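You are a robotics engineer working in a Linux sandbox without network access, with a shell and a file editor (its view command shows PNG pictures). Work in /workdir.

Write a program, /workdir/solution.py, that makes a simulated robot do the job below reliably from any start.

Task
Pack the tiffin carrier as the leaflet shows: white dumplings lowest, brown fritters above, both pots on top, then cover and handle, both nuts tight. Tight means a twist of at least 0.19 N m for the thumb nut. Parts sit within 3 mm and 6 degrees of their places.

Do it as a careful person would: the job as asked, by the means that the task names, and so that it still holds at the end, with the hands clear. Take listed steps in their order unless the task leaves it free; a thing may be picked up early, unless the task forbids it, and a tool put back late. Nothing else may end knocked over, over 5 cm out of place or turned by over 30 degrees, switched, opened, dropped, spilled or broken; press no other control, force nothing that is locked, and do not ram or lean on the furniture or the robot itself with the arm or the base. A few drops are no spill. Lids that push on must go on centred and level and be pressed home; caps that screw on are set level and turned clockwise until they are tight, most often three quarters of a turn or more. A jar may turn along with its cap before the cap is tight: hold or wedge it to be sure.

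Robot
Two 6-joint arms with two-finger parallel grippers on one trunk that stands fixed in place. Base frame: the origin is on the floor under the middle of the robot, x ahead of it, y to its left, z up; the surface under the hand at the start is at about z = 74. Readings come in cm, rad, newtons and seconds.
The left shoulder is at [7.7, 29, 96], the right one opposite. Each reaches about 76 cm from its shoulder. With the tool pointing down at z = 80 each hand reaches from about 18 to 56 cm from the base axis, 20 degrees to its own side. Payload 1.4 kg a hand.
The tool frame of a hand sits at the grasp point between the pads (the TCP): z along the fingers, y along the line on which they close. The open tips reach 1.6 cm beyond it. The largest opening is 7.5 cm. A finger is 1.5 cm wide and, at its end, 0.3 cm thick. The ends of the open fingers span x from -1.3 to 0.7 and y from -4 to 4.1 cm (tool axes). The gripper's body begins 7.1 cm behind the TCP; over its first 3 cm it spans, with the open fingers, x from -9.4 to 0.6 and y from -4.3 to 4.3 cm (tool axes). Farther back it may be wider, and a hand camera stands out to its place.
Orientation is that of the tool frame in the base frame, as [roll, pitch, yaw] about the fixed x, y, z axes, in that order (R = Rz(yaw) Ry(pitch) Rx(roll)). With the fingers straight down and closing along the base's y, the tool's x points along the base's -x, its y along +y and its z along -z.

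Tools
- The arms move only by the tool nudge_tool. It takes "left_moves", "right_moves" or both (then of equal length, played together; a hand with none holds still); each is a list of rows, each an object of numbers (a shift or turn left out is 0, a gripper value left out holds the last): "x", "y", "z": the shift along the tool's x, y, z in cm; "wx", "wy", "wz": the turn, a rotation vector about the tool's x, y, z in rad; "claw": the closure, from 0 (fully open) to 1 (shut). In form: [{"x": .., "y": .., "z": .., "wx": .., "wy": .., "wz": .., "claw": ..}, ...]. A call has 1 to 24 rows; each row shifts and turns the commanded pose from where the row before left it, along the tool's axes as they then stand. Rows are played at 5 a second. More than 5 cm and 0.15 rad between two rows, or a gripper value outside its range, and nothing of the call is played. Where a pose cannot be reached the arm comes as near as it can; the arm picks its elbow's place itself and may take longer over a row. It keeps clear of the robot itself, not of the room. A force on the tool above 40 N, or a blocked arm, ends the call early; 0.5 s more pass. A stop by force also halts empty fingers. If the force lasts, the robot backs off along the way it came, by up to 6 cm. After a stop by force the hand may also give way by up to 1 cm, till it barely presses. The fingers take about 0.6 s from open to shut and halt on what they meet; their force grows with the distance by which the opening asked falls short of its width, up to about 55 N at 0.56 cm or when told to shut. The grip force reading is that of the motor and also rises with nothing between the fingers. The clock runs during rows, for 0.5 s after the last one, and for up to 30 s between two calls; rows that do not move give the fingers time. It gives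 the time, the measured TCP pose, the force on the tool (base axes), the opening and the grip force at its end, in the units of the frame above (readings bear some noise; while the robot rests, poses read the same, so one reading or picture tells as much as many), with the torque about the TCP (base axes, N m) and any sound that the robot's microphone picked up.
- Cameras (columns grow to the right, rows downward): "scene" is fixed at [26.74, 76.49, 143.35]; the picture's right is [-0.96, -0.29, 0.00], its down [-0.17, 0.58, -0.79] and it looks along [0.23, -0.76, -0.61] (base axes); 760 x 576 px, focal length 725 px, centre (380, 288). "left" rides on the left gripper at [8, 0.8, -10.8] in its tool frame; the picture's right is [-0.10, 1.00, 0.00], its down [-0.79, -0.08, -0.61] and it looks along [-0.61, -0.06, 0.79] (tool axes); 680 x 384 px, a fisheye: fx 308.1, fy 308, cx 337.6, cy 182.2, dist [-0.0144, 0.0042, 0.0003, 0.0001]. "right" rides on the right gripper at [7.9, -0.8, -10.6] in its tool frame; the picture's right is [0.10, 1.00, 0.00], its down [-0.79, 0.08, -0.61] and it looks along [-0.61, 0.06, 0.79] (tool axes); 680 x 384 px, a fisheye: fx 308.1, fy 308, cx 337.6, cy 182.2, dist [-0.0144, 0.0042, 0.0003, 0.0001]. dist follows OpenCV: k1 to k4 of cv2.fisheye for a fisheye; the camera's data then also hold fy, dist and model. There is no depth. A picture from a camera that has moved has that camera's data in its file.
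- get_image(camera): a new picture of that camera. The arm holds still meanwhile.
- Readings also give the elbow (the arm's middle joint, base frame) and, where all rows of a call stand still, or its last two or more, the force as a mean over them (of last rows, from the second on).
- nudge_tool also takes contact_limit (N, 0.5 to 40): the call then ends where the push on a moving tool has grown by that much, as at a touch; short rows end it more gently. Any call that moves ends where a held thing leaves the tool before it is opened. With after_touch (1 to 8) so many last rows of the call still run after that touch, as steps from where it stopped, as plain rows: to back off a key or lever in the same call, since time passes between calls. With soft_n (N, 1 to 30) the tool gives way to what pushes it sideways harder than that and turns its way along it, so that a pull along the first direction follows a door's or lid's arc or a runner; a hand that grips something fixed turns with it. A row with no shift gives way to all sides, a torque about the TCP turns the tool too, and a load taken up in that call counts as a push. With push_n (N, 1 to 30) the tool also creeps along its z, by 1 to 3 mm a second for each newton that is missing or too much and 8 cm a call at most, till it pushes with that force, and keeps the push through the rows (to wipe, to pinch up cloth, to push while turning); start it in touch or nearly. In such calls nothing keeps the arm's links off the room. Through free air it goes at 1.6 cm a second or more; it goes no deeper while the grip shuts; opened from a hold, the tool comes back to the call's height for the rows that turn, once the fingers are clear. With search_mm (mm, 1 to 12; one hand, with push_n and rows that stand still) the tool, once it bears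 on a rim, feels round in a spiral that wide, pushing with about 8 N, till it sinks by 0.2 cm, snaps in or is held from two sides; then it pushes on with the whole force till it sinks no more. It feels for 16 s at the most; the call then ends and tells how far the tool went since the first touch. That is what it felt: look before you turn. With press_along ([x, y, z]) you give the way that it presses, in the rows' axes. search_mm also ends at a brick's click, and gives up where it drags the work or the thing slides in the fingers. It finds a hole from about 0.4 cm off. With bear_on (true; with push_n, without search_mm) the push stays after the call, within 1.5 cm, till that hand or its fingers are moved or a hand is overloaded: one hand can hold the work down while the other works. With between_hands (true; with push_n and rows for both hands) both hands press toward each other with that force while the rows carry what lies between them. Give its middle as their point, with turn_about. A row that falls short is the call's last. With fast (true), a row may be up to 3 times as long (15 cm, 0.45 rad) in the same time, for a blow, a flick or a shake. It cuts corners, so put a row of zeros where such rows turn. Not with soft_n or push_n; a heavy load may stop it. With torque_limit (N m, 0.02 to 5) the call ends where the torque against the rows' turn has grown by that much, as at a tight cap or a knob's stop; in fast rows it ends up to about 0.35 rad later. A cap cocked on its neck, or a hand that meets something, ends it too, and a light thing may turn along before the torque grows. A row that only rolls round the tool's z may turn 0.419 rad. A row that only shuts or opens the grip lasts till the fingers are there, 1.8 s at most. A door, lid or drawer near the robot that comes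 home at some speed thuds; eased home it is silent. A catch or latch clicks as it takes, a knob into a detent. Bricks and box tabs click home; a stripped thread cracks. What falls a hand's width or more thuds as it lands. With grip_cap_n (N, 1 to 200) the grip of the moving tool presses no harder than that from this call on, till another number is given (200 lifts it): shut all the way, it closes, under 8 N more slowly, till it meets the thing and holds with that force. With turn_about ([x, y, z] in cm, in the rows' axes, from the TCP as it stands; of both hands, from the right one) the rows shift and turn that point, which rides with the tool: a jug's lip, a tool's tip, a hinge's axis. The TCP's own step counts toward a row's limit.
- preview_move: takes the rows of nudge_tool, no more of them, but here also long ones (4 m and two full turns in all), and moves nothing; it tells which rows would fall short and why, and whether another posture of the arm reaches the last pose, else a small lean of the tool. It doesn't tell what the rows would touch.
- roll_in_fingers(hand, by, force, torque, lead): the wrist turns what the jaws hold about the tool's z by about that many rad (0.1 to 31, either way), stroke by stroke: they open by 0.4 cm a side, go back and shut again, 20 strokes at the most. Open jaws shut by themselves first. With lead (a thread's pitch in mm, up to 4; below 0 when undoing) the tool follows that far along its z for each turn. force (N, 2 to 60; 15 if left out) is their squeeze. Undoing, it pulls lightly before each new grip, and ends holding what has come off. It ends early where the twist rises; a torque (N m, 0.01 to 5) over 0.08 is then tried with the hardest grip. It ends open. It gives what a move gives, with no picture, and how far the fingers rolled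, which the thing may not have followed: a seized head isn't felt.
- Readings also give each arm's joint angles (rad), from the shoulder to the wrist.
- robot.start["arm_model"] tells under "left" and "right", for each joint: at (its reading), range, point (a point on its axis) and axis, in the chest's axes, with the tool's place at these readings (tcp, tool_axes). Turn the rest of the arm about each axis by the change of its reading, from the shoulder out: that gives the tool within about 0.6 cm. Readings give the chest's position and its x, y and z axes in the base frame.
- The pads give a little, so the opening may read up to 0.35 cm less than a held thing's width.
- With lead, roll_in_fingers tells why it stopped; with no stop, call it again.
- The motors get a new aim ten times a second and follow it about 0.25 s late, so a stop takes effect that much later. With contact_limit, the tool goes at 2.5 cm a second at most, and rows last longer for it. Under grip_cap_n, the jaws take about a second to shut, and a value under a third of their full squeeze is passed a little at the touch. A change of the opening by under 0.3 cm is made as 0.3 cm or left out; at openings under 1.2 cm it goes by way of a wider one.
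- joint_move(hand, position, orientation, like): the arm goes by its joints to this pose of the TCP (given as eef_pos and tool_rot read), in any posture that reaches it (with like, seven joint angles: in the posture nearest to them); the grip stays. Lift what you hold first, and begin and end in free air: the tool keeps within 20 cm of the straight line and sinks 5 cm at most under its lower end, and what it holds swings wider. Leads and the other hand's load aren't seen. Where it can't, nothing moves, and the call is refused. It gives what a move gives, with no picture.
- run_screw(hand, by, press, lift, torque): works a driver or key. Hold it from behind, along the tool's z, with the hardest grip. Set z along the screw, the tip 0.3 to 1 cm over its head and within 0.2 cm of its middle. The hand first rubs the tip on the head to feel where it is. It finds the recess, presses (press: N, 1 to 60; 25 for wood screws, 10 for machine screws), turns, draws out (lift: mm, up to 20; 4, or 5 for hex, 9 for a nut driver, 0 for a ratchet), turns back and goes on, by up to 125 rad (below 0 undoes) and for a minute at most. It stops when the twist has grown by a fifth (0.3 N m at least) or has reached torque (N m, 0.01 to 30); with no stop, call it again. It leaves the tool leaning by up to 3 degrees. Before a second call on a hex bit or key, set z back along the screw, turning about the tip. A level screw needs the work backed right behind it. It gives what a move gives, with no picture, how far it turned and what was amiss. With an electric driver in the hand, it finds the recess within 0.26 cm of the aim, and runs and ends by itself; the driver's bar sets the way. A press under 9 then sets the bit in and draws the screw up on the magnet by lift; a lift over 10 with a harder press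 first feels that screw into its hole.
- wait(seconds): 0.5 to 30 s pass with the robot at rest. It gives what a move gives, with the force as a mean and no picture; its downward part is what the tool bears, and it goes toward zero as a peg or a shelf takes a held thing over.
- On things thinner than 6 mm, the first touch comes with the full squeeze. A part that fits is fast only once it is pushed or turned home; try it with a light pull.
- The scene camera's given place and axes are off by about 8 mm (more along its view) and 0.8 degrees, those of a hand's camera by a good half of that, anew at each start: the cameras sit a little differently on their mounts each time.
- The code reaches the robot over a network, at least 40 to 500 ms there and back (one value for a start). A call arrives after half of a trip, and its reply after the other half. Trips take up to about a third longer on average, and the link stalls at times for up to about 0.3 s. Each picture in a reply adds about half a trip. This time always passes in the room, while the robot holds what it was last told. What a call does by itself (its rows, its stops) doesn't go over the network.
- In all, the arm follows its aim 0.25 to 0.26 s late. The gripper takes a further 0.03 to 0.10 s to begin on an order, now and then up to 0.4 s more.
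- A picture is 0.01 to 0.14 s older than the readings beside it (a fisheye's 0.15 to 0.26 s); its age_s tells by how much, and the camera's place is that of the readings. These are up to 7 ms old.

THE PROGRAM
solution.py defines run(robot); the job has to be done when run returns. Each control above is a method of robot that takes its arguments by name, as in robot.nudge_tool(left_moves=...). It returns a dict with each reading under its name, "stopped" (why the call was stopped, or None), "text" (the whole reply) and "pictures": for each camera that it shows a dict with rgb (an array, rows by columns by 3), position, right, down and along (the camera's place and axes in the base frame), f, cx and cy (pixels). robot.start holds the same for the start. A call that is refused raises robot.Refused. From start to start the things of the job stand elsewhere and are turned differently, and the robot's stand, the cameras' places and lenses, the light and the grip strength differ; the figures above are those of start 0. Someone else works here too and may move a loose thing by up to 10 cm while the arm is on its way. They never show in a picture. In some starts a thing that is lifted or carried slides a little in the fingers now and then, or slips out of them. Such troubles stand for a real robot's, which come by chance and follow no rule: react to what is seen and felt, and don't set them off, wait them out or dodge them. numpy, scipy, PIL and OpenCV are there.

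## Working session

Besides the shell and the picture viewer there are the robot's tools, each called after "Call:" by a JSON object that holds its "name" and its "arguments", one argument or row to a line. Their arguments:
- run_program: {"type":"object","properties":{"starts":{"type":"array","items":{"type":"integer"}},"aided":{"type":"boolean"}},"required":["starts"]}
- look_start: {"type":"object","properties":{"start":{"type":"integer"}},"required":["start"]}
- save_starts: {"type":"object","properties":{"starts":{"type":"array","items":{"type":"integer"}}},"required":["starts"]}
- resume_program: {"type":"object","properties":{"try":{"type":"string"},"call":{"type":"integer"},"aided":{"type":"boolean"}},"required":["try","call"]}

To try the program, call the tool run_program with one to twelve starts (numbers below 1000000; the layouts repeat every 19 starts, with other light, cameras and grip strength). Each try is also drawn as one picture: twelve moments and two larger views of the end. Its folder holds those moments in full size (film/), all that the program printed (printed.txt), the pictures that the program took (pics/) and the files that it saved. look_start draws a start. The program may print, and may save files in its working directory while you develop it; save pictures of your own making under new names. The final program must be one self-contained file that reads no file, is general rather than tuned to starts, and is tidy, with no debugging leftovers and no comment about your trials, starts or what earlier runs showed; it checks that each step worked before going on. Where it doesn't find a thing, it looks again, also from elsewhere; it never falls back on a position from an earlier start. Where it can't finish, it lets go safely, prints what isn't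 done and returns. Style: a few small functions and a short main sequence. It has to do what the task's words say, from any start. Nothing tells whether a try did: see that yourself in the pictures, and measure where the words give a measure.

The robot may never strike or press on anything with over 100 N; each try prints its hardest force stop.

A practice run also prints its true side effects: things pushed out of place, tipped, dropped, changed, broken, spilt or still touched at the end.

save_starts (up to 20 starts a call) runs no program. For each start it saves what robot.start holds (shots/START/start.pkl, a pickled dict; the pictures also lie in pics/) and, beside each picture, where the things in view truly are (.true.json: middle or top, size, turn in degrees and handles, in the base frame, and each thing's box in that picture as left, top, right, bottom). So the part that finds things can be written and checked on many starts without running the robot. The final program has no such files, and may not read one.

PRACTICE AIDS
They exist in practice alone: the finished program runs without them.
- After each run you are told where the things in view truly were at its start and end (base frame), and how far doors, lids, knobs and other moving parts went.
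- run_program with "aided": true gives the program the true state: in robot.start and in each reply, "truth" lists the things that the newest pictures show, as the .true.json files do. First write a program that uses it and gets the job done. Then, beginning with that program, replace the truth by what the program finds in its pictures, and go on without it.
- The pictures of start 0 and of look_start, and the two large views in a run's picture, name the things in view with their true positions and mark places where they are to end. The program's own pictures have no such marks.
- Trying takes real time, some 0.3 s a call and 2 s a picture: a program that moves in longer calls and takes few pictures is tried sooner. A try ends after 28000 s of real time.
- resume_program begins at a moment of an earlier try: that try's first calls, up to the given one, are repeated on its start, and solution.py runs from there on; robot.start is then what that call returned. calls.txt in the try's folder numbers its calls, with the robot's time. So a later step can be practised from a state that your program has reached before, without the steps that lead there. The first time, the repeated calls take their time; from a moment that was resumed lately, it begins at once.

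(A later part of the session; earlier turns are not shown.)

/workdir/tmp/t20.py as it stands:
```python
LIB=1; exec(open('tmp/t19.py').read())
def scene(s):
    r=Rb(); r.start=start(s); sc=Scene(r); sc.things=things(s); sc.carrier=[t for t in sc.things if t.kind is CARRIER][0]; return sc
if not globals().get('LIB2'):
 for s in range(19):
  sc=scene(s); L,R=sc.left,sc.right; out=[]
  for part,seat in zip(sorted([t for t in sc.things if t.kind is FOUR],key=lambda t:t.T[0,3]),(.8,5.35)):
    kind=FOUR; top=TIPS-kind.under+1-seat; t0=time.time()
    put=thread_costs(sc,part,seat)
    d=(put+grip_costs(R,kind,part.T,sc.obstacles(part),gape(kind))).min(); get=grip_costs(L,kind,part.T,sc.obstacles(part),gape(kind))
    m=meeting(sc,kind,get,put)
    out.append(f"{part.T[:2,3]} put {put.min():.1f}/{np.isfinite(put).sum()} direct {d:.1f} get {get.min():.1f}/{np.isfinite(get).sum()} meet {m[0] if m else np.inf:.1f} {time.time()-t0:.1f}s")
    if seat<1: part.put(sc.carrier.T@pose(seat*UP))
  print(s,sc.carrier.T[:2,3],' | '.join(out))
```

```bash
cd /workdir; cat src/e_plan.py src/g_act.py
```

```text
# ---------------------------------------------------------------- the things and how to hold them

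TURNS = np.array([pose(R=yawed(a)) for a in range(0, 360, 5)])
LEANS = range(12, 53, 4)
CORNER = np.array([0.6, 0, 1.6])        # the lowest corner of a leaning finger, in the tool frame


def round_grip(low, lean):
    """A grip across an upright cylinder, with the fingers down to a height."""
    return pose([max(lean - 30, 0) / 100, 0, low], aim(0, lean)) @ pose(-CORNER)


def round_grips(low):
    return TURNS[:, None] @ np.array([round_grip(low, lean) for lean in LEANS])


def wall_grips():
    return TURNS[:, None] @ np.array([pose([6.88, 0, 2.5], aim(side, lean)) @ pose(-CORNER)
                                      for side in (-90, 90) for lean in range(24, 57, 4)])


def bar_grips():
    def grip(heading, lean, side):
        z = aim(heading, lean)[:, 2]
        y = side * unit(np.cross(z, [1, 0, 0]))
        return pose([0, 0, 4.77], np.c_[np.cross(y, z), y, z]) @ pose([0.6, 0, -0.3])
    return np.array([[grip(a, lean, side) for side in (-1, 1) for lean in LEANS] for a in range(0, 360, 5)])


class Kind:
    """What all things of one sort have in common."""

    def __init__(self, name, outline, height, mass, grips, width, force, under=None):
        self.name, self.outline, self.height, self.mass, self.grips = name, outline, height, mass, grips
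        self.width, self.force, self.under, self.lugged = width, force, under, under is not None
        eyes = [[0, 1, 99.0]] + [60 * toward(a) + [0, 0, 5] for a in (0, 90, 180, 270)]
        cloud = np.concatenate([outline(np.array(eye))[:, :3] for eye in eyes])
        self.cloud = cloud[np.unique((cloud / 0.35).round(), axis=0, return_index=True)[1]]


CARRIER = Kind("carrier", carrier_outline, 17.1, 0, None, 0, 0, 0)
FOUR = Kind("four-well tier", tier_outline, 4.55, 0.2, wall_grips(), 0.2, 200, 3.33)
TWO = Kind("two-well tier", tier_outline, 4.55, 0.2, wall_grips(), 0.2, 200, 3.33)
COVER = Kind("cover", cover_outline, 2.3, 0.1, round_grips(1.35), 2.1, 200, 0)
HANDLE = Kind("handle", handle_outline, 5.5, 0.08, bar_grips(), 1.45, 200, 0)
DUMPLING = Kind("dumpling", ball_outline, 3.3, 0.02, round_grips(0.8), 3.4, 3)
FRITTER = Kind("fritter", ball_outline, 3.3, 0.02, round_grips(0.8), 3.4, 3)
POT = Kind("pot", pot_outline, 3.6, 0.05, round_grips(2.4), 4.85, 30)
NUT = Kind("nut", nut_outline, 1.6, 0.02, round_grips(0.35), 2.55, 200)


class Thing:
    """A thing of the job. It lies free, or it rides on a holder: an arm or the carrier."""

    def __init__(self, kind, T):
        self.kind = kind
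        self.put(T)

    def put(self, T, holder=None):
        self.holder, self.local = holder, inv(holder.T) @ T if holder else T

    @property
    def T(self):
        return self.holder.T @ self.local if self.holder else self.local

    @property
    def cloud(self):
        return apply(self.T, self.kind.cloud)


# ---------------------------------------------------------------- choosing grips

HAND = np.array([(x, y, z) for x in np.linspace(-9.4, 0.6, 5) for y in (-4.5, 0, 4.5) for z in range(-22, -6, 3)]
                + [(x * (2.8 - z), y, z) for x in (0, -0.65) for y in (-2, 2) for z in (-4, -1.5, 1.5)] + [(8.5, 0, -11.5)])


def strain(arm, T):
    """The cost of tool poses: it grows toward the arm's limits and is infinite beyond them."""
    chain = arm.chain
    T = inv(chain.level) @ T
    z = T[..., :3, 2]
    wrist = (T @ [-4.4, 0, -16.5, 1])[..., :3] - chain.base - chain.errors[6:9]
    out = unit(wrist * [1, 1, 0])
    side = np.cross(UP, out)
    ahead = unit(np.cross(z, side))
    down = np.cross(side, ahead)
    fourth = wrist - 7.37 * down - 2.0 * out - 4.1 * UP
    span = norm(fourth)
    forearm = np.arctan2(fourth[..., 2], (fourth * out).sum(-1)) - np.arccos(np.clip((span - 62 / span) / 50.4, 0, 1))
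    pitch = np.degrees(forearm - np.arctan2(down[..., 2], (down * out).sum(-1))) - 13.7
    roll = np.degrees(np.arccos(np.clip(-(T[..., :3, 0] * ahead).sum(-1), -1, 1)))
    yaw = np.degrees(np.arcsin(np.clip((z * side).sum(-1), -1, 1)))
    loads = np.array([np.maximum(span - 42, 0) / 8.7, np.maximum(30 - span, 0) / 12, pitch / 82, yaw / 68, roll / 110]) ** 4
    return np.where(loads.max(0) < 1, loads.sum(0), np.inf)


def hand_room(arm, T, points, opening=None, ground=75.3):
    """The least distance of points from the hand at T; without an opening the fingers don't count."""
    x, y, z = apply(inv(T), points).T
    y = abs(y)
    lens = apply(arm.chain.camera @ step(arm.chain.errors[9:]), [0, 0, -1])
    room = np.minimum(np.max([x - 0.6, -9.4 - x, y - 4.5, z + 7.1, -22 - z], 0), norm(points - apply(T, lens)) - 1.9)
    if opening is not None:
        thick = np.interp(z, [-7.1, -3.4, -0.9, 1.6], [2.4, 1.75, 0.7, 0.3])
        room = np.minimum(room, np.max([z - 1.6, -7.1 - z, x - 0.6, 0.84 * (0.646 * z - 1.81 - x),
                                        opening / 2 - y, y - opening / 2 - thick], 0))
    return min(room.min(initial=9), apply(T, lens)[2] - 1.9 - ground)


def grip_costs(arm, kind, T, obstacles, opening, rises=(0, 4)):
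    """The cost of each grip on a thing at T, for a hand that comes and leaves from above."""
    hands = T @ kind.grips
    cost = sum(strain(arm, pose(UP * rise) @ hands) for rise in rises) / len(rises)
    near, own = obstacles[norm(obstacles - T[:3, 3]) < 27], apply(T, kind.cloud)
    for k in map(tuple, np.argwhere(np.isfinite(cost))):
        room = min([hand_room(arm, moved(hands[k], UP * rise), near, opening) for rise in rises]
                   + [hand_room(arm, hands[k], own)])
        cost[k] += 0.25 / room if room > 0.05 else np.inf
    if kind.outline is tier_outline:
        cost[abs(wrap(np.arange(0, 360, 5), 180)) < 24] = np.inf
    return cost + 1 + kind.grips[..., 2, 2]


def alike(kind, cost):
    """For each grip, the least cost among the grips that are the same on this thing."""
    if not kind.lugged:
        return np.broadcast_to(cost.min(0), cost.shape)
    twin = np.roll(cost, 36, 0)
    return np.minimum(cost, np.roll(twin, len(LEANS), 1) if kind is HANDLE else twin)


def thread_costs(scene, part, seat):
    """The cost of each grip for sliding a part down the rods, in view of the hand's camera."""
    kind, way = part.kind, TIPS - part.kind.under + 1 - seat
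    cost = grip_costs(scene.right, kind, scene.carrier.T @ pose(seat * UP), scene.obstacles(part), kind.width + 1.2,
                      (0, way / 2, way))
    return alike(kind, np.where(kind.grips[..., 2, 2] < -0.7, cost, np.inf))


def best(cost):
    return np.unravel_index(cost.argmin(), cost.shape)


def meeting(scene, kind, give, take):
    """The left hand's grip, the right hand's, and where in the air a tier goes from one to the other."""
    grips = kind.grips.reshape(-1, 4, 4)
    give, take = give.ravel(), take.ravel()
    lefts, rights = (np.argsort(cost)[:min(150, np.isfinite(cost).sum())] for cost in (give, take))
    if not len(lefts) or not len(rights):
        return None
    middle = scene.carrier.T[:3, 3]
    spots = [(x, y, 83) for x in (30, 35, 40) for y in (-12, -4, 4, 12, 20) if norm(middle[:2] - (x, y)) > 23]
    places = np.array([pose(spot) @ turn for spot in spots for turn in TURNS[::2]])
    hands = [places @ grips[k, None] for k in (lefts, rights)]
    left, right = (strain(arm, T) + np.where((T @ [0, 0, -20, 1])[..., 1] * side > 8, 0, np.inf)
                   for arm, T, side in zip((scene.left, scene.right), hands, (1, -1)))
    cost = left[:, None] + right + (give[lefts, None] + take[rights])[..., None]
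    least = cost.min(2)
    for i, j in zip(*np.unravel_index(least.argsort(None)[:np.isfinite(least).sum()], least.shape)):
        G, H = grips[lefts[i]], grips[rights[j]]
        if norm(G[:3, 3] - H[:3, 3]) > 9 and hand_room(scene.left, G, apply(H, HAND), 2, -99) > 3.5:
            return least[i, j], G, H, places[cost[i, j].argmin()]


# ---------------------------------------------------------------- getting about

TIPS = 17.1     # height of the rods' tips over the carrier's foot


class Scene:
    """The two arms and the things of the job."""

    def __init__(self, robot):
        self.left, self.right = Arm(robot, "left"), Arm(robot, "right")
        self.things, self.carrier, self.leaflet = [], None, np.zeros((0, 3))

    def other(self, arm):
        return self.left if arm is self.right else self.right

    def held(self, arm):
        return next((t for t in self.things if t.holder is arm), None)

    def obstacles(self, but=None):
        return np.concatenate([self.leaflet] + [t.cloud for t in self.things if t is not but])


def travel(scene, arm, T):
    """Takes the hand, and what it holds, to T by a way that keeps clear."""
    load = scene.held(arm)
    obstacles = np.r_[scene.obstacles(load), apply(scene.other(arm).T, HAND)]
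    tree = cKDTree(obstacles)
    corners = np.array([[0, 0, 0], [0, 0, -18], [9, 0, -10], [0, 10, 3], [0, -10, 3], [-10, 0, 3]])

    def room(hand):
        near = obstacles[tree.query_ball_point(apply(hand, [0, 0, -8]), 20)]
        cloud = apply(hand @ load.local, load.kind.cloud[::2]) if load else hand[None, :3, 3]
        return min(hand_room(arm, hand, near, arm.width), tree.query(cloud, distance_upper_bound=6)[0].min(),
                   cloud[:, 2].min() - 74)

    def apart(A, B):
        return norm(apply(A, corners) - apply(B, corners)).max()

    def spare(angles, worst):
        """The least room beyond what is needed; near the ends less is needed."""
        least = 9
        for a, b in zip([arm.q] + angles, angles):
            for q in np.linspace(a, b, 3 + int(apart(arm.chain.hand(a), arm.chain.hand(b)) / 1.2))[1:]:
                hand = arm.chain.hand(q + arm.chain.sag(q))
                least = min(least, room(hand) - min([4] + [r - 0.4 + 0.25 * apart(hand, end) for end, r in ends]))
                if least < worst:
                    return least
        return least

    def lifted(hand, rise, back):
        return moved(hand, rise * UP - back * toward(arm.heading(hand[:3, 3])))

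    ends, goal, way = [(end, room(end)) for end in (arm.T, T)], arm.motors(T), (-99, [])
    for rise, back in ((0, 0), (4, 0), (4, 5), (8, 0), (8, 6), (13, 4), (13, 12), (4, 14), (18, 8), (18, 16), (24, 14)):
        first, last = lifted(arm.T, rise, back), lifted(T, rise, back)
        for stops in ([first], [last], [first, last], [first, lifted(T, rise / 3, back / 3)],
                      [lifted(arm.T, rise / 3, back / 3), last]) if rise else ([],):
            angles = [arm.chain.motors(stop) for stop in stops] + [goal]
            if way[0] < 0 and all(q is not None for q in angles):
                way = max(way, (spare(angles, way[0]), stops), key=lambda w: w[0])
    if way[0] < 0: print('   travel spare',round(way[0],1),len(way[1]))
    for stop in way[1] + [T]:
        arm.go(stop, 3 if load or way[0] < 0 else 4.5)
    arm.anchor()


def park(scene, arm):
    travel(scene, arm, arm.at([24, 1.45 * arm.chain.base[1], 100], 15))


def make_way(scene, arm, T):
    """Parks the other arm if it is near T or beyond it."""
    other = scene.other(arm)
    if not scene.held(other) and (other.T[1, 3] - T[1, 3]) * np.sign(other.chain.base[1]) < 18:
        park(scene, other)


def lower(arm, T, within=0.1):
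    """Comes down onto T from straight above."""
    arm.line(moved(T, 1.2 * UP))
    arm.settle(moved(T, 1.2 * UP), 0.15, 2, 0.4)
    arm.line(moved(T, 0.45 * UP), lag=arm.lag)
    arm.settle(moved(T, 0.35 * UP), within, 4, 0.2)
    arm.line(T, lag=arm.lag)
    arm.settle(T, 0.2, 2, 0.1)


def wiggle(arm, T, about, radius, lag):
    """Circles round T in a widening and closing spiral, and turns a little about a point."""
    shares = np.linspace(0, 1, 23)[1:]
    arm.line(*[pose(about + radius * np.sin(np.pi * s) * toward(1000 * s), yawed(5 * radius * np.sin(4 * np.pi * s)))
               @ pose(-about) @ T for s in shares], lag=lag)


# ---------------------------------------------------------------- handling

def refit(thing, views, spread, least=0.45):
    T, share = search(thing.kind.outline, thing.T, views, spread)
    print('   refit',thing.kind.name,T[:3,3],'by',twist(inv(thing.T)@T)*[1,1,1,57,57,57],round(share,2))
    if share < least:
        raise Trouble(f"the {thing.kind.name} is not where it was expected")
    thing.put(T, thing.holder)


def gape(kind):
    return min(kind.width + (2.4 if kind.lugged else 1.6), 7.5)


def check_hold(arm, part):
    """Finds how a part sits in the hand."""
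    print('   width',arm.width)
    if not max(part.kind.width - 0.7, 0.08) < arm.width < part.kind.width + 0.45:
        raise Trouble(f"the {part.kind.name} is not in the hand")
    spread = [0.3, 0.3, 0.3, 4, 4, 5] if part.kind.lugged else [0.12, 0.12, 0.12, 3, 3, 0.1]
    view = arm.look()
    T, share = search(part.kind.outline, part.T, [view], spread, tries=6)
    for pivot in (10, -10, 20, -20, 30, -30, 40, -40):
        for slide in (0, 0.5):
            if share < 0.65:
                slid = arm.T @ step(np.array([0, 0, slide, 0, np.radians(pivot), 0])) @ part.local
                T, share = max((T, share), search(part.kind.outline, slid, [view], spread, tries=2), key=lambda f: f[1])
    print('   hold',part.kind.name,T[:3,3],round(tilt(T),1),'by',twist(inv(part.T)@T)*[1,1,1,57,57,57],round(share,2))
    if share < 0.4:
        raise Trouble(f"the {part.kind.name} sits oddly in the hand")
    part.put(T, arm)


def pick(scene, arm, part, grip):
    make_way(scene, arm, part.T @ grip)
    arm.open(gape(part.kind))
    travel(scene, arm, moved(part.T @ grip @ pose([0, 0, -2]), 4 * UP))
    refit(part, [arm.look()], [0.5, 0.5, 0.5, 4, 4, 5] if part.holder else [0.3, 0.3, 0.15, 1, 1, 2])
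    lower(arm, part.T @ grip)
    arm.shut(part.kind.force)
    giver = part.holder
    part.put(arm.T @ inv(grip), arm)
    arm.bear(part.kind.mass, part.local[:3, 3])
    if giver:
        giver.bear(0)
        giver.open(2.4)
        giver.line(moved(giver.T @ pose([0, 0, -3]), 3.5 * UP))
    else:
        arm.line(moved(arm.T, 4 * UP))
    check_hold(arm, part)


def let_go(scene, arm, part, holder=None):
    part.put(part.T, holder)
    arm.bear(0)
    arm.open(max(part.kind.width + 0.8, 1.4))
    arm.line(moved(arm.T, 4.5 * UP))


def sight_rods(scene, views, spread, part=None):
    """Measures where the rods are, from those stretches of them that the camera sees."""
    carrier = scene.carrier
    parts = [t for t in scene.things if t.holder is carrier and t.kind.lugged] + [part] * bool(part)

    def outline(eye):
        o = rods_outline(eye)
        for t in parts:
            z = (inv(carrier.T) @ t.T)[2, 3]
            o = o[abs(o[:, 2] - z - t.kind.under + 0.2) > 0.8]
            o = past(o, eye, 7.2, z, z + (4.6 if t.kind.under else 0.5))
        return o

    T, share = search(outline, carrier.T, views, [spread, spread, 0.01, 0.05, 0.05, 4 * spread], 0.85, 10)
    print('   rods by',twist(inv(carrier.T)@T)*[1,1,1,57,57,57],round(share,2),len(outline(apply(inv(T),views[0].T[:3,3]))))
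    if share > 0.4:
        carrier.put(T)
    return share > 0.4


def over_rods(scene, local, height):
    """The right hand's pose that holds a part in line with the rods."""
    arm = scene.right
    options = [scene.carrier.T @ pose(height * UP) @ turn @ inv(local) for turn in TURNS[::36]]
    return min(options, key=lambda T: abs(wrap(bearing(T[:3, 2]) - arm.heading(T[:3, 3]))))


def study_rods(scene):
    """Measures the rods from in front of the carrier."""
    arm, foot = scene.right, scene.carrier.T[:3, 3]
    ahead = toward(wrap(bearing(scene.carrier.T[:3, 1]), 180))
    travel(scene, arm, pose(foot + 19.5 * UP - 6 * ahead, aim(bearing(ahead), 36)))
    if not sight_rods(scene, [arm.look()], 0.4):
        raise Trouble("the carrier is not where it was expected")


def thread(scene, part, seat):
    """Slides a part's lugs down the rods, till it sits at a height over the carrier's foot."""
    arm, carrier = scene.right, scene.carrier
    top = TIPS - part.kind.under

    def hand(height):
        return over_rods(scene, part.local, height)

    def height():
        print('   holes',(apply(inv(carrier.T) @ part.T, [[ROD, 0, 0], [-ROD, 0, 0]]) - [0,0,top]).round(2).tolist(),'lag',np.degrees(arm.lag).round(1))
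        return apply(inv(carrier.T) @ part.T, [[ROD, 0, 0], [-ROD, 0, 0]])[:, 2].max()

    def coax(below, lag=0):
        for radius in (0.15, 0.3, 0.45):
            if height() > below:
                wiggle(arm, hand(max(height() - 0.4, seat)), carrier.T[:3, 3], radius, lag + arm.push(1))
        return height() <= below

    front = -carrier.T[:3, 1] * np.sign(carrier.T[0, 1])
    travel(scene, arm, moved(hand(top + 2.5), 10 * front))
    check_hold(arm, part)
    arm.line(moved(hand(top + 1.8), 2 * front), hand(top + 1.2))
    for attempt in range(4):
        arm.settle(hand(top + 0.8), 0.15, 3, 0.3)
        view = arm.look()
        refit(part, [view], [0.2, 0.2, 0.2, 2, 2, 2])
        sight_rods(scene, [view], 0.1 if attempt == 0 else 0.25, part)
        arm.line(hand(top + 0.4), lag=arm.lag)
        arm.settle(hand(top + 0.2), 0.06, 6, 0.1)
        lag = arm.lag
        height()
        arm.line(hand(top - 0.4), lag=lag + arm.push(0.3), pace=0.2)
        if coax(top - 0.8, lag):
            break
        arm.line(hand(top + 1.6))
    else:
        raise Trouble(f"the {part.kind.name} does not go onto the rods")
    for goal in np.linspace(top - 1, seat, int((top - seat) / 3) + 2)[1:]:
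        arm.line(hand(goal), lag=arm.push(1), pace=0.8)
        coax(goal + 0.6)
    let_go(scene, arm, part, carrier)


def nest(scene, part, tier, well):
    """Sets a ball or a pot into a well of the topmost tier."""
    arm, kind = scene.right, part.kind
    cost, drop = nest_costs(scene, part, tier.T @ pose(well))
    lean = abs(kind.grips[0, :, 2, 2] - part.local[2, 2]).argmin()
    grip = kind.grips[cost[:, lean].argmin(), lean]
    turn = min(TURNS, key=lambda turn: norm(rotvec(turn[:3, :3].T @ grip[:3, :3] @ part.local[:3, :3])))
    print('   nest',best(cost),cost.min(),drop)

    def hand(height):
        return tier.T @ pose(well + height * UP) @ turn @ inv(part.local)

    travel(scene, arm, hand(6))
    refit(tier, [arm.look()], [0.3, 0.3, 0.2, 0.7, 0.7, 2], 0.35)
    lower(arm, hand(drop))
    arm.look()
    let_go(scene, arm, part, tier)
    arm.line(moved(arm.T, 3 * UP))
    arm.look()


def nest_costs(scene, part, T):
    for drop in (0.05, 0.4, 0.8, 1.2):
        cost = grip_costs(scene.right, part.kind, moved(T, drop * UP), scene.obstacles(part), part.kind.width + 0.6, (0, 3, 6))
        if cost.min() < 3:
            break
    return cost, drop
```

```bash
cd /workdir; cat src/h_nuts.py src/z_exp.py tmp/lib.py tmp/dev.py; cat tmp/x15.py; cat tmp/x16.py
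```

```text
# ---------------------------------------------------------------- the nuts

LUG = 15.83     # height of the handle's lugs over the carrier's foot
PITCH = 0.08


def round_about(p, degrees):
    return pose(p, yawed(degrees)) @ pose(-p)


def sweep(scene, arm, hand, nut, limit=1.0):
    """The widest range of headings through which hand(heading) can be turned round a nut."""
    points = scene.obstacles(nut)
    high = points[points[:, 2] > scene.carrier.T[2, 3] + LUG + 0.3]
    radial, runs = arm.heading(hand(0)[:3, 3]), [[]]
    for heading in radial + np.arange(-64, 65, 4):
        T = hand(heading)
        if strain(arm, T) < limit and min(hand_room(arm, T, points) - 0.5, hand_room(arm, T, high, 3.7)) > 0.8:
            runs[-1].append(heading)
        else:
            runs.append([])
    run = max(runs, key=len) or [radial]
    return run[0], run[-1]


def start_nut(scene, nut, x):
    """Slides the held nut onto the tip of the rod at x."""
    arm, carrier = scene.right, scene.carrier

    def hand(height, heading):
        T = inv(nut.local)
        return pose(apply(carrier.T, [x, 0, TIPS + height]), yawed(heading - bearing(T[:3, 2]))) @ T

    def height():
        print('   nut at',(apply(inv(carrier.T), nut.T[:3, 3])-[x,0,TIPS]).round(2),'lag',np.degrees(arm.lag).round(1))
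        return apply(inv(carrier.T), nut.T[:3, 3])[2] - TIPS

    heading = np.mean(sweep(scene, arm, lambda heading: hand(1, heading), nut))
    print('   start heading',heading)
    travel(scene, arm, moved(hand(2, heading), -2 * toward(heading)))
    for attempt in range(3):
        arm.line(hand(1.2, heading))
        arm.settle(hand(0.9, heading), 0.2, 2, 0.3)
        view = arm.look()
        refit(nut, [view], [0.1, 0.1, 0.1, 2, 2, 0.1])
        sight_rods(scene, [view], 0.15)
        arm.line(hand(0.4, heading), lag=arm.lag)
        arm.settle(hand(0.25, heading), 0.06, 6, 0.1)
        height()
        arm.line(hand(-0.3, heading), lag=arm.lag + arm.push(1), pace=0.2)
        for radius in (0.12, 0.25):
            if height() > -0.45:
                wiggle(arm, hand(-0.5, heading), nut.T[:3, 3], radius, arm.push(1))
        if height() < -0.4:
            arm.look()
            return let_go(scene, arm, nut, carrier)
    raise Trouble("the nut does not go onto the rod")


def turn_nut(scene, nut, turns, force, torque):
    """Turns a nut clockwise, stroke by stroke; tells whether it came to take the torque."""
    axis = np.r_[nut.T[:2, 3], scene.carrier.T[2, 3] + LUG]

    def hand(heading, lean):
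        return pose(axis, yawed(heading)) @ pose([0.2, 0, 0]) @ round_grip(0.7, lean)

    options = [(arm, lean, *sweep(scene, arm, lambda heading: hand(heading, lean), nut, 0.7))
               for arm in (scene.left, scene.right) for lean in range(40, 73, 8)]
    arm, lean, low, high = max(options, key=lambda o: o[3] - o[2])
    print('   strokes',arm.side,lean,low,high)
    make_way(scene, arm, hand(high, lean))
    arm.open(3.7)
    travel(scene, arm, moved(hand(high, lean), 3 * UP))
    refit(nut, [arm.look()], [0.3, 0.3, 0.3, 0.5, 0.5, 0.1])
    axis[:2] = nut.T[:2, 3]
    lower(arm, hand(high, lean))
    tight = False
    for k in range(int(np.ceil(360 * turns / (high - low)))):
        if k:
            arm.line(*[hand(h, lean) for h in np.linspace(bearing(arm.T[:3, 2]), high, 9)[1:]])
            arm.settle(hand(high, lean), 0.25, 2, 0.1)
        if k%4==3 or DENSE:
            nut.put(pose(np.r_[axis[:2],nut.T[2,3]]),nut.holder); refit(nut,[arm.look()],[.1,.1,.15,.5,.5,.1],0); print('   gap',nut.T[2,3]-axis[2])
        arm.shut(force)
        A = arm.T
        axis[:2] -= A[:2, 1] * (A[:3, 1] @ (axis + UP - A[:3, 3]))
        try:
            arm.line(*[round_about(axis, a) @ A for a in np.linspace(0, low - high, 9)[1:]], lag=arm.push(0.5), torque_limit=torque)
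        except Trouble:
            tight = True
        B = arm.T
        r=arm.reply; print(arm.robot.n,k,axis,'turned',round(bearing(A[:3,2])-bearing(B[:3,2]),1),'F',r[arm.side+'_wrist_force'],'M',r[arm.side+'_ft_torque'],'g',r[arm.side+'_finger_force'],arm.width,np.degrees(arm.lag).round(1))
        if tight:
            return arm
        planes = np.array([A[:3, 1], B[:3, 1]])
        axis[:2] += 0.7 * np.linalg.solve(planes[:, :2], (planes * (np.array([A[:3, 3], B[:3, 3]]) - axis - UP)).sum(1))
        arm.open(3.7)
    nut.put(pose(np.r_[axis[:2], nut.T[2, 3]]), nut.holder)
    arm.line(moved(arm.T, 3.5 * UP))
    return tight

import pickle, sys, os, time
np.set_printoptions(precision=2,suppress=True,linewidth=160)
LOG=[]
class Spy:
    def __init__(s,robot): s.r=robot; s.start=robot.start; s.Refused=robot.Refused; s.truth={}; s.n=0; s.cmd={}; s.prev=robot.start; s.tr=open('trace.txt','w'); s.note(robot.start)
    def note(s,r):
        s.last=r.get('truth') or []
    def __getattr__(s,k):
        def f(**kw):
            r=getattr(s.r,k)(**kw); s.n+=1; s.note(r)
            if k=='nudge_tool':
                for side in ('left','right'):
                    if side+'_moves' in kw:
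                        C=s.cmd.get(side); C=read_pose(s.prev if 'left_eef_pos' in s.prev else r,side) if C is None else C
                        for w in kw[side+'_moves']: C=C@step(np.array([w.get(a,0.) for a in('x','y','z','wx','wy','wz')]))
                        if r.get('stopped'): C=read_pose(r,side)
                        s.cmd[side]=C; P=read_pose(r,side)
                        print(s.n,'/'.join(sys._getframe(i).f_code.co_name for i in (3,4)),side[0],len(kw[side+'_moves']),P[:3,3],'lag',P[:3,3]-C[:3,3],np.degrees(rotvec(P[:3,:3]@C[:3,:3].T)).round(1),'F',r[side+'_wrist_force'],'M',r[side+'_ft_torque'],'w',r[side+'_gripper_width'],r[side+'_finger_force'],file=s.tr,flush=True)
            if k=='joint_move':
                side=kw['hand']; C=pose(kw['position'],Rotation.from_euler('xyz',kw['orientation']).as_matrix()); s.cmd[side]=C; P=read_pose(r,side)
                print(s.n,'anchor',side[0],P[:3,3],'lag',P[:3,3]-C[:3,3],np.degrees(rotvec(P[:3,:3]@C[:3,:3].T)).round(1),'t',r['t'],file=s.tr,flush=True)
            if 'left_eef_pos' in r: s.prev=r
            if r.get('stopped'): print('   STOP',s.n,r['stopped'])
            for l in r.get('text','').split('\n'):
                if l and not l.startswith(('t:','left_','right_','chest','right joints','left joints')) and k!='get_image': print('   ',s.n,l[:300])
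            return r
        return f
def setup(robot,s=0):
    sys.stdout=open('out.txt','w')
    spy=Spy(robot); now=robot.start
    spy.start=pickle.load(open(f'/workdir/shots/{s}/start.pkl','rb'))
    L,R=Arm(spy,'left'),Arm(spy,'right')
    E=pickle.load(open(f'/workdir/tmp/err{s}.pkl','rb'))
    for A in (L,R):
        A.chain.errors=E[A.side]; A.chain.level=E['level']
        A.take(now if 'left_eef_pos' in now else robot.wait(seconds=.5)); A.aimed=A.q
    return spy,L,R
KN={'four':FOUR,'two-':TWO,'rice':DUMPLING,'unni':FRITTER,'chut':POT,'carrier c':COVER,'carry':HANDLE,'tiff':CARRIER,'thumb':NUT}
def true_things(s):
    import json
    T={}
    for c in ['scene','left','right']:
        for t in json.load(open(f'/workdir/shots/{s%19}/pics/000_{c}.true.json'))['things']: T[(t['name'],tuple(t['centre']))]=t
    return [Thing([v for n,v in KN.items() if t['name'].startswith(n)][0],pose(t['centre'],yawed(t['yaw']))@pose([0,0,-t['size'][2]/2])) for t in T.values()]
_look=Arm.look
def look(A):
    v=_look(A); v.tag=sys._getframe(1).f_code.co_name; v.truth=A.robot.last; v.side=A.side; LOG.append(v)
    print('snap',len(LOG)-1,'call',A.robot.n,v.tag,A.side,A.T[:3,3],'w',A.width,[(t['name'][:9],t['centre'],t['yaw'],t['tilt']) for t in v.truth if any(k in t['name'] for k in SHOW) and norm(np.array(t['centre'])-A.T[:3,3])<NEAR])
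    return v
Arm.look=look; SHOW=['']; NEAR=13; FOCUS=['']
def keep(scene,name='scene.pkl'):
    T=scene.things; code=lambda h: None if h is None else h.side if isinstance(h,Arm) else T.index(h)
    pickle.dump([[(t.kind.name,t.local,code(t.holder)) for t in T],[(A.aimed,A.swing,(A.chain.mass,A.chain.centre)) for A in (scene.left,scene.right)]],open(name,'wb')); scene.left.robot.wait(seconds=.5); print('KEPT',name,'at call',scene.left.robot.n)
def scene_of(L,R,name=None):
    sc=Scene.__new__(Scene); sc.left,sc.right,sc.leaflet=L,R,np.zeros((0,3)); K={k.name:k for k in KN.values()}
    if name:
        D,E=pickle.load(open('/workdir/runs/'+name,'rb'))
        for A,e in zip((L,R),E): A.aimed,A.swing,(A.chain.mass,A.chain.centre)=e; L.robot.cmd[A.side]=A.chain.fk(A.aimed)
        sc.things=[Thing(K[n],T) for n,T,h in D]
        for t,(n,T,h) in zip(sc.things,D): t.holder=None if h is None else getattr(sc,h) if isinstance(h,str) else sc.things[h]
    else: sc.things=true_things(START)
    sc.carrier=[t for t in sc.things if t.kind is CARRIER][0]; return sc
def state(A,tag='',T=None):
    r=A.reply; s=A.side
    print(A.robot.n,tag,'at',A.T[:3,3],'' if T is None else ('miss',(A.T[:3,3]-T[:3,3]).round(2).tolist(),np.degrees(rotvec(A.T[:3,:3]@T[:3,:3].T)).round(1).tolist()),'F',r[s+'_wrist_force'],'M',r[s+'_ft_torque'],'w',A.width,r[s+'_finger_force'])
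def finish():
    pickle.dump([v.__dict__|{'chain':v.chain.__dict__,'tones':None,'mask':None} for v in LOG],open('views.pkl','wb')); sys.stdout.close(); sys.stdout=sys.__stdout__
def run(robot):
    so=sys.stdout
    try: main(*setup(robot,START))
    except Exception:
        import traceback; traceback.print_exc(file=sys.stdout)
    finish(); sys.stdout=so
START=0
def lugged(sc,part,seat):
    study_rods(sc); L,R=sc.left,sc.right; kind=part.kind; top=TIPS-kind.under+1-seat; t0=time.time()
    put=thread_costs(sc,part,seat)
    both_=put+grip_costs(R,kind,part.T,sc.obstacles(part),gape(kind))
    if np.isfinite(both_.min()):
        print('direct',both_.min(),best(both_));  pick(sc,R,part,kind.grips[best(both_)])
    else:
        c,G,H,M=meeting(sc,kind,grip_costs(L,kind,part.T,sc.obstacles(part),gape(kind)),put); print('meet',c,G[:3,3],H[:3,3],M[:3,3],bearing(M[:3,0]),np.degrees(np.arccos(-G[2,2])),np.degrees(np.arccos(-H[2,2])),time.time()-t0)
        pick(sc,L,part,G); travel(sc,L,M@inv(part.local)); check_hold(L,part); pick(sc,R,part,H); park(sc,L)
    thread(sc,part,seat)

def loose(sc,part,tier,well):
    L,R=sc.left,sc.right; kind=part.kind; t0=time.time()
    get=grip_costs(R,kind,part.T,sc.obstacles(part),gape(kind))
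    get=get+alike(kind,nest_costs(sc,part,tier.T@pose(well))[0])
    print('loose',kind.name,part.T[:3,3],get.min(),best(get),time.time()-t0)
    pick(sc,R,part,kind.grips[best(get)]); nest(sc,part,tier,well)
def balls(sc,kind,tier):
    wells=sorted([np.array([x,y,.55]) for x in(-2.47,2.47) for y in(-2.47,2.47)],key=lambda w:-norm(apply(tier.T,w)-sc.right.chain.base))
    for w in wells:
        loose(sc,min([t for t in sc.things if t.kind is kind and not t.holder],key=lambda t:t.T[0,3]),tier,w)
def free(sc,kind): return min([t for t in sc.things if t.kind is kind and not t.holder],key=lambda t:t.T[0,3])

def gaze(arm,target,heading,elevation,dist):
    """hand pose whose camera looks at a target"""
    R_=aim(heading,53-elevation); cam=arm.chain.camera
    return pose(target,R_)@pose(-apply(cam,[0,0,dist]))
def wrench(A):
    """force along tool y, and torque about vertical, from wrist lags"""
    T,P,X=A.chain.links(A.q); tau=A.lag*Chain.STIFFNESS
    J=np.c_[np.cross(X,T[:3,3]-P)@T[:3,1]/100,X@UP][4:]
    return np.linalg.solve(J,tau[4:]).round(3)
import sys,pickle,json,glob,os,time
for _f in sorted(glob.glob('/workdir/src/[a-y]_*.py')): exec(compile(open(_f).read(),_f,'exec'))
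from scipy.optimize import least_squares
np.set_printoptions(precision=2,suppress=True,linewidth=160)
def truth(s):
    T={}
    for c in ['scene','left','right']:
        for t in json.load(open(f'/workdir/shots/{s%19}/pics/000_{c}.true.json'))['things']:
            T[(t['name'],tuple(t['centre']))]=t
    return list(T.values())
def start(s): return pickle.load(open(f'/workdir/shots/{s}/start.pkl','rb'))
def circ(r,n=48,z=0):
    a=np.linspace(0,2*np.pi,n,endpoint=False); return np.c_[r*np.cos(a),r*np.sin(a),np.full(n,z)]
def dots(m,uv,col=(0,255,255),s=1,o=(0,0),r=0):
    for u in np.atleast_2d(uv):
        if np.isfinite(u).all() and abs(u).max()<5000: cv2.circle(m,(int(round((u[0]-o[0]+.5)*s-.5)),int(round((u[1]-o[1]+.5)*s-.5))),r,col,-1)
def sheet(t,cols,name='tmp/sheet.png'):
    h=max(a.shape[0] for a in t); w=max(a.shape[1] for a in t)
    t=[cv2.copyMakeBorder(a if a.ndim==3 else cv2.cvtColor(a,cv2.COLOR_GRAY2BGR),0,h-a.shape[0],0,w-a.shape[1],0) for a in t]
    while len(t)%cols: t.append(t[0]*0)
    cv2.imwrite('/workdir/'+name,np.vstack([np.hstack(t[i:i+cols]) for i in range(0,len(t),cols)]))
def label(m,s): cv2.putText(m,str(s),(4,16),0,.55,(0,255,255),1); return m
def oldviews(run,s,chains=None):
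    log=pickle.load(open(run+'/log.pkl','rb')); st=start(s)
    chains=chains or {k:Chain(st,k) for k in('left','right')}; V=[]; last={}
    for l in log:
        if l['cam']=='scene': continue
        c=chains[l['side']]; q=c.ik(l['T'],l['q']); q=l['q'] if q is None else q
        b=q+c.sag(q); b[0]-=np.clip(q[0]-last.get(l['side'],c.at[0]),-c.PLAY,c.PLAY); last[l['side']]=q[0]
        v=View(l['pic'],c,b,l['width']); v.log=l; V.append(v)
    return chains,V
def retone(v):
    lab = cv2.cvtColor(cv2.GaussianBlur(v.rgb.astype(np.float32) / 255, (0, 0), 0.6), cv2.COLOR_RGB2Lab)
    v.tones = np.dstack([lab[..., 0], 1.5 * cv2.GaussianBlur(lab[..., 1:], (0, 0), 0.6)])
    if not hasattr(v.chain,'level'): v.chain.level=np.eye(4)
    v.chain.mass,v.chain.centre=0,np.zeros(3)
    v.mask=v.clear(); return v
def ortho(v,T,w,h,res,grid=1.0,g=0.8):
    a,b=np.meshgrid(np.arange(-w/2,w/2,res),np.arange(h/2,-h/2,-res))
    px=v.pixel(apply(T,np.stack([a,b,0*a],-1))).astype(np.float32)
    m=cv2.remap((255*(v.rgb[...,::-1]/255.)**g).astype(np.uint8),px,None,cv2.INTER_CUBIC)
    if grid:
      for x in np.arange(-int(w/2),w/2,grid):
        for y in np.arange(-int(h/2),h/2,grid): cv2.circle(m,(int(round((x+w/2)/res)),int(round((h/2-y)/res))),1 if (x%5 or y%5) else 2,(0,0,255),-1)
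    return m
def views(run):
    out=[]; chains={}
    for d in pickle.load(open(run+'/views.pkl','rb')):
        v=View.__new__(View); v.__dict__.update(d)
        if v.side not in chains: c=chains[v.side]=Chain.__new__(Chain); c.__dict__.update(d['chain'])
        v.chain=chains[v.side]; out.append(retone(v))
    return out
def bgr(v,g=0.8): return np.ascontiguousarray((255*(v.rgb[...,::-1]/255.)**g).astype(np.uint8))

SHOW=['tiffin','carrying','thumb']; NEAR=25; DENSE=0
def main(robot,L,R):
    global DENSE
    sc=scene_of(L,R,'037_start0/s10.pkl'); C=sc.carrier; A,B=[t for t in sc.things if t.kind is NUT]
    B.put(C.T@pose([-ROD,0,LUG+.64]),C); A.put(C.T@pose([ROD,0,LUG+.2]),C)
    turn_nut(sc,B,5.6,30,.3); keep(sc,'s11.pkl')
    arm=turn_nut(sc,A,4,30,.2)
    arm.look(); keep(sc,'s12.pkl')
    arm.shut(200); T=arm.T; h0=bearing(T[:3,2]); axis=A.T[:3,3]
    for a in range(3,min(60,int(h0+15)),3):
        arm.line(round_about(axis,-a)@T); r=robot.wait(seconds=.5); arm.take(r)
        print(a,round(h0-bearing(arm.T[:3,2]),1),arm.T[:3,3]-(round_about(axis,-a)@T)[:3,3],r['right_wrist_force'],r['right_ft_torque'],np.degrees(arm.lag).round(1),wrench(arm))
        if a%9==0: arm.look()

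def main(robot,L,R):
    def st(t,r=None):
        r=r or R.reply; R.take(r); print(t,r['t'],r['right_eef_pos'],r['right_tool_rot'],np.degrees(R.lag).round(2))
    T=R.at([50,-25,92],50); R.go(T); R.rest(); st('start')
    for k in range(8): r=robot.nudge_tool(right_moves=[{'z':0.004,'wz':.0004}]*24)
    st('tiny',r)
    for k in range(8): r=robot.nudge_tool(right_moves=[{'z':-0.004,'wz':-.0004}]*24)
    st('tiny back',r)
    def hand(h): return pose([60,-25,92],yawed(h))@round_grip(.5,64)
    R.go(hand(0))
    for k in range(8):
        R.line(*[hand(h) for h in np.linspace(0,50,5)[1:]]); R.line(*[hand(h) for h in np.linspace(50,-40,9)[1:]]); R.line(*[hand(h) for h in np.linspace(-40,0,5)[1:]]); st('loop')
    def sync():
        C=R.chain.fk(R.aimed); q=R.aimed
        r=robot.joint_move(hand='right',position=C[:3,3].tolist(),orientation=Rotation.from_matrix(C[:3,:3]).as_euler('xyz').tolist(),like=[q[0],q[1],0,*q[2:]]); st('sync',r); print(C[:3,3])
    sync()
    R.line(*[hand(h) for h in np.linspace(0,50,5)[1:]]); R.line(*[hand(h) for h in np.linspace(50,-40,9)[1:]]); R.line(*[hand(h) for h in np.linspace(-40,0,5)[1:]]); st('loop')
    robot.nudge_tool(right_moves=[{'z':-2,'wy':.05}]); sync()
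    R.line(*[hand(h) for h in np.linspace(0,50,5)[1:]]); R.line(*[hand(h) for h in np.linspace(50,-40,9)[1:]]); R.line(*[hand(h) for h in np.linspace(-40,0,5)[1:]]); st('loop')
    R.aimed=R.motors(R.at([30,-35,100],20)); sync(); st('wait',robot.wait(seconds=1))
    R.aimed=R.motors(R.at([50,-5,95],50)); sync(); st('wait',robot.wait(seconds=1))
```

View /workdir/start0/pics/000_scene.png

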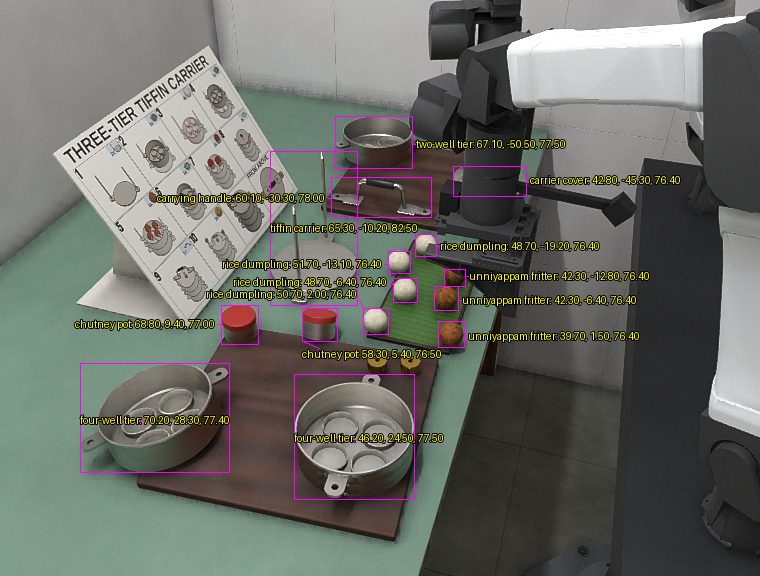

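```bash
cd /workdir; cat old/e3.py | tail -50; grep -l "level" tmp/*.py; cat tmp/fake.py
```

```text
def run(robot):
    import io,sys,os
    print(os.getcwd(), os.path.exists('/workdir/shots/0/start.pkl'))
    so=sys.stdout; sys.stdout=open('out.txt','w')
    L,R=Arm(robot,'left'),Arm(robot,'right')
    for A,B,sg in ((R,L,-1),(L,R,1)):
        B.go(B.at([25,-sg*45,100],0))
        for p,lean,roll,dh in [([27,32,100],0,0,0),([27,8,100],0,0,0),([42,32,100],12,0,0),([52,32,100],25,0,0),([42,8,100],15,0,0),
              ([50,10,98],30,0,-sg*10),([52,0,97],45,0,0),([55,5,97],60,0,sg*25),([50,5,97],40,0,-sg*30),([50,10,98],30,90,0),([50,10,98],30,-90,0),([55,0,97],55,60,0),([55,0,97],55,-60,0)]:
            A.go(A.at([p[0],sg*p[1]-5,p[2]],lean,roll,dh)); A.snap('s')
    # fingers seen by the other hand
    R.go(pose([40,-14,96],aim(90,50,0)))
    for T in (pose([41,-3,92],aim(0,20,0)),pose([41,-3,92],aim(-45,20,0)),pose([41,-3,92],aim(-90,20,0))):
        L.go(T); L.play([L.cmd]*3,claw=0); R.snap('f'); LOG[-1]['other']=L.T.copy()
    L.go(pose([41,-3,92],aim(0,20,0)),claw=1); R.snap('f'); LOG[-1]['other']=L.T.copy()
    save(); sys.stdout.close(); sys.stdout=so
tmp/dev.py
tmp/t18.py
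tmp/t3.py
tmp/t30.py
tmp/t8.py
LIB=LIB2=1; exec(open('tmp/t20.py').read())
class Fake:
    def __init__(s,st): s.start=st; s.n=0; s.rows=0; s.hook=None
def fake_play(A,angles,pace):
    for a,b in zip([A.aimed]+angles,angles):
        for q in np.linspace(a,b,3)[1:]:
            A.q=q+A.chain.droop(q); A.swing=A.q[0]
            if HOOK: HOOK(A)
    A.aimed=angles[-1]
HOOK=None
Arm.play=fake_play
def _open(A,w): A.width=w
Arm.open=_open; Arm.shut=lambda A,f:None; Arm.look=lambda A:None
refit=lambda *a,**k:None
def check_hold(arm,part): arm.width=part.kind.width
sight_rods=lambda *a,**k:True
```

```bash
cd /workdir; grep -l "err0.pkl" tmp/*.py | head; for f in $(grep -l "dump.*err" tmp/*.py); do echo == $f; cat $f; done; cat tmp/vs.py tmp/vz.py; df -h /workdir | tail -1; du -sh runs
```

```text
tmp/mk.py
tmp/t18.py
tmp/t30.py
tmp/t34.py
== tmp/mk.py
exec(open('tmp/dev.py').read())
ch=pickle.load(open('tmp/cal0.pkl','rb'))[0]
pickle.dump({k:c.errors for k,c in ch.items()},open('tmp/err0.pkl','wb')); print({k:c.errors for k,c in ch.items()})
== tmp/t18.py
exec(open('tmp/tune.py').read())
A=old(); t=[]
T,s=fit(carrier_outline,pose([65.3,-10.2,74],yawed(-83)),close(A,[65.3,-10.2,80],40),[1,1,1,2,2,5]); print(T,s)
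lev=pose([65.3,-10.2,74],yawed(bearing(T[:3,0])))@inv(T); print(twist(lev))
ch={id(v.chain):v.chain for v in A}.values()
for c in ch: c.level=lev
for v in A: v.update()
E=pickle.load(open('tmp/err0.pkl','rb')); E['level']=lev; pickle.dump(E,open('tmp/err0.pkl','wb'))
sh={'four':tier_outline,'two-':tier_outline,'rice':ball_outline,'unni':ball_outline,'chut':pot_outline,'carrier c':cover_outline,'carry':handle_outline}
for tr in truth(0):
    f=[f for k,f in sh.items() if tr['name'].startswith(k)]
    if not f: continue
    T0=pose(tr['centre'],yawed(tr['yaw']))@pose([0,0,-tr['size'][2]/2]); vs=close(A,tr['centre'],42)
    T,s=fit(f[0],T0,vs,[1,1,1,20,20,5],(12,8,5,4,3,2,2)); print(tr['name'],len(vs),apply(T,[0,0,tr['size'][2]/2])-tr['centre'],round(bearing(T[:3,0])-tr['yaw'],1),round(tilt(T),1),tr['tilt'],round(s,2))
def pot(eye,r=2.43,lo=2.6,hi=3.55,rb=2.35): return np.r_[drum(r,lo,hi,eye), facing(ring(rb, 0, n=16), eye), flanks([0, 0, 0.2], [0, 0, 2.4], rb, eye)]
G=[[fit(pot_outline,pose(p),close(A,p,35),[1,1,1,20,20,1],(12,8,5,4,3,2,2))[0],close(A,p,35)] for p in ([68.8,9.4,75.2],[58.3,5.4,74.7])]
d=tune(pot,dict(r=2.43,lo=2.6,hi=3.55,rb=2.35),G,(3,2,2,1.5,1.5)); print([g[0][:3,3] for g in G])
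exec(open('tmp/dev.py').read())
V=views(sys.argv[1]); idx=eval(sys.argv[2]); cols=int(sys.argv[3]) if len(sys.argv)>3 else 2
sheet([label(np.ascontiguousarray(bgr(V[i])[::-1,::-1]),f'{i} {V[i].tag}') for i in idx],cols)
exec(open('tmp/dev.py').read())
V=views(sys.argv[1]); idx=eval(sys.argv[2]); cols=int(sys.argv[3]); t=[]
for i in idx:
    v=V[i]; c=v.pixel(apply(v.hand,[.6,0,1.4])).round().astype(int); w=int(sys.argv[4]) if len(sys.argv)>4 else 50
    t.append(label(cv2.resize(bgr(v,.7)[max(0,c[1]-int(1.3*w)):c[1]+int(.8*w),c[0]-w:c[0]+w][::-1,::-1],(300,315),interpolation=cv2.INTER_CUBIC),i))
sheet(t,cols)
/dev/vda        252G  2.4G   79G   3% /
820M	runs
```

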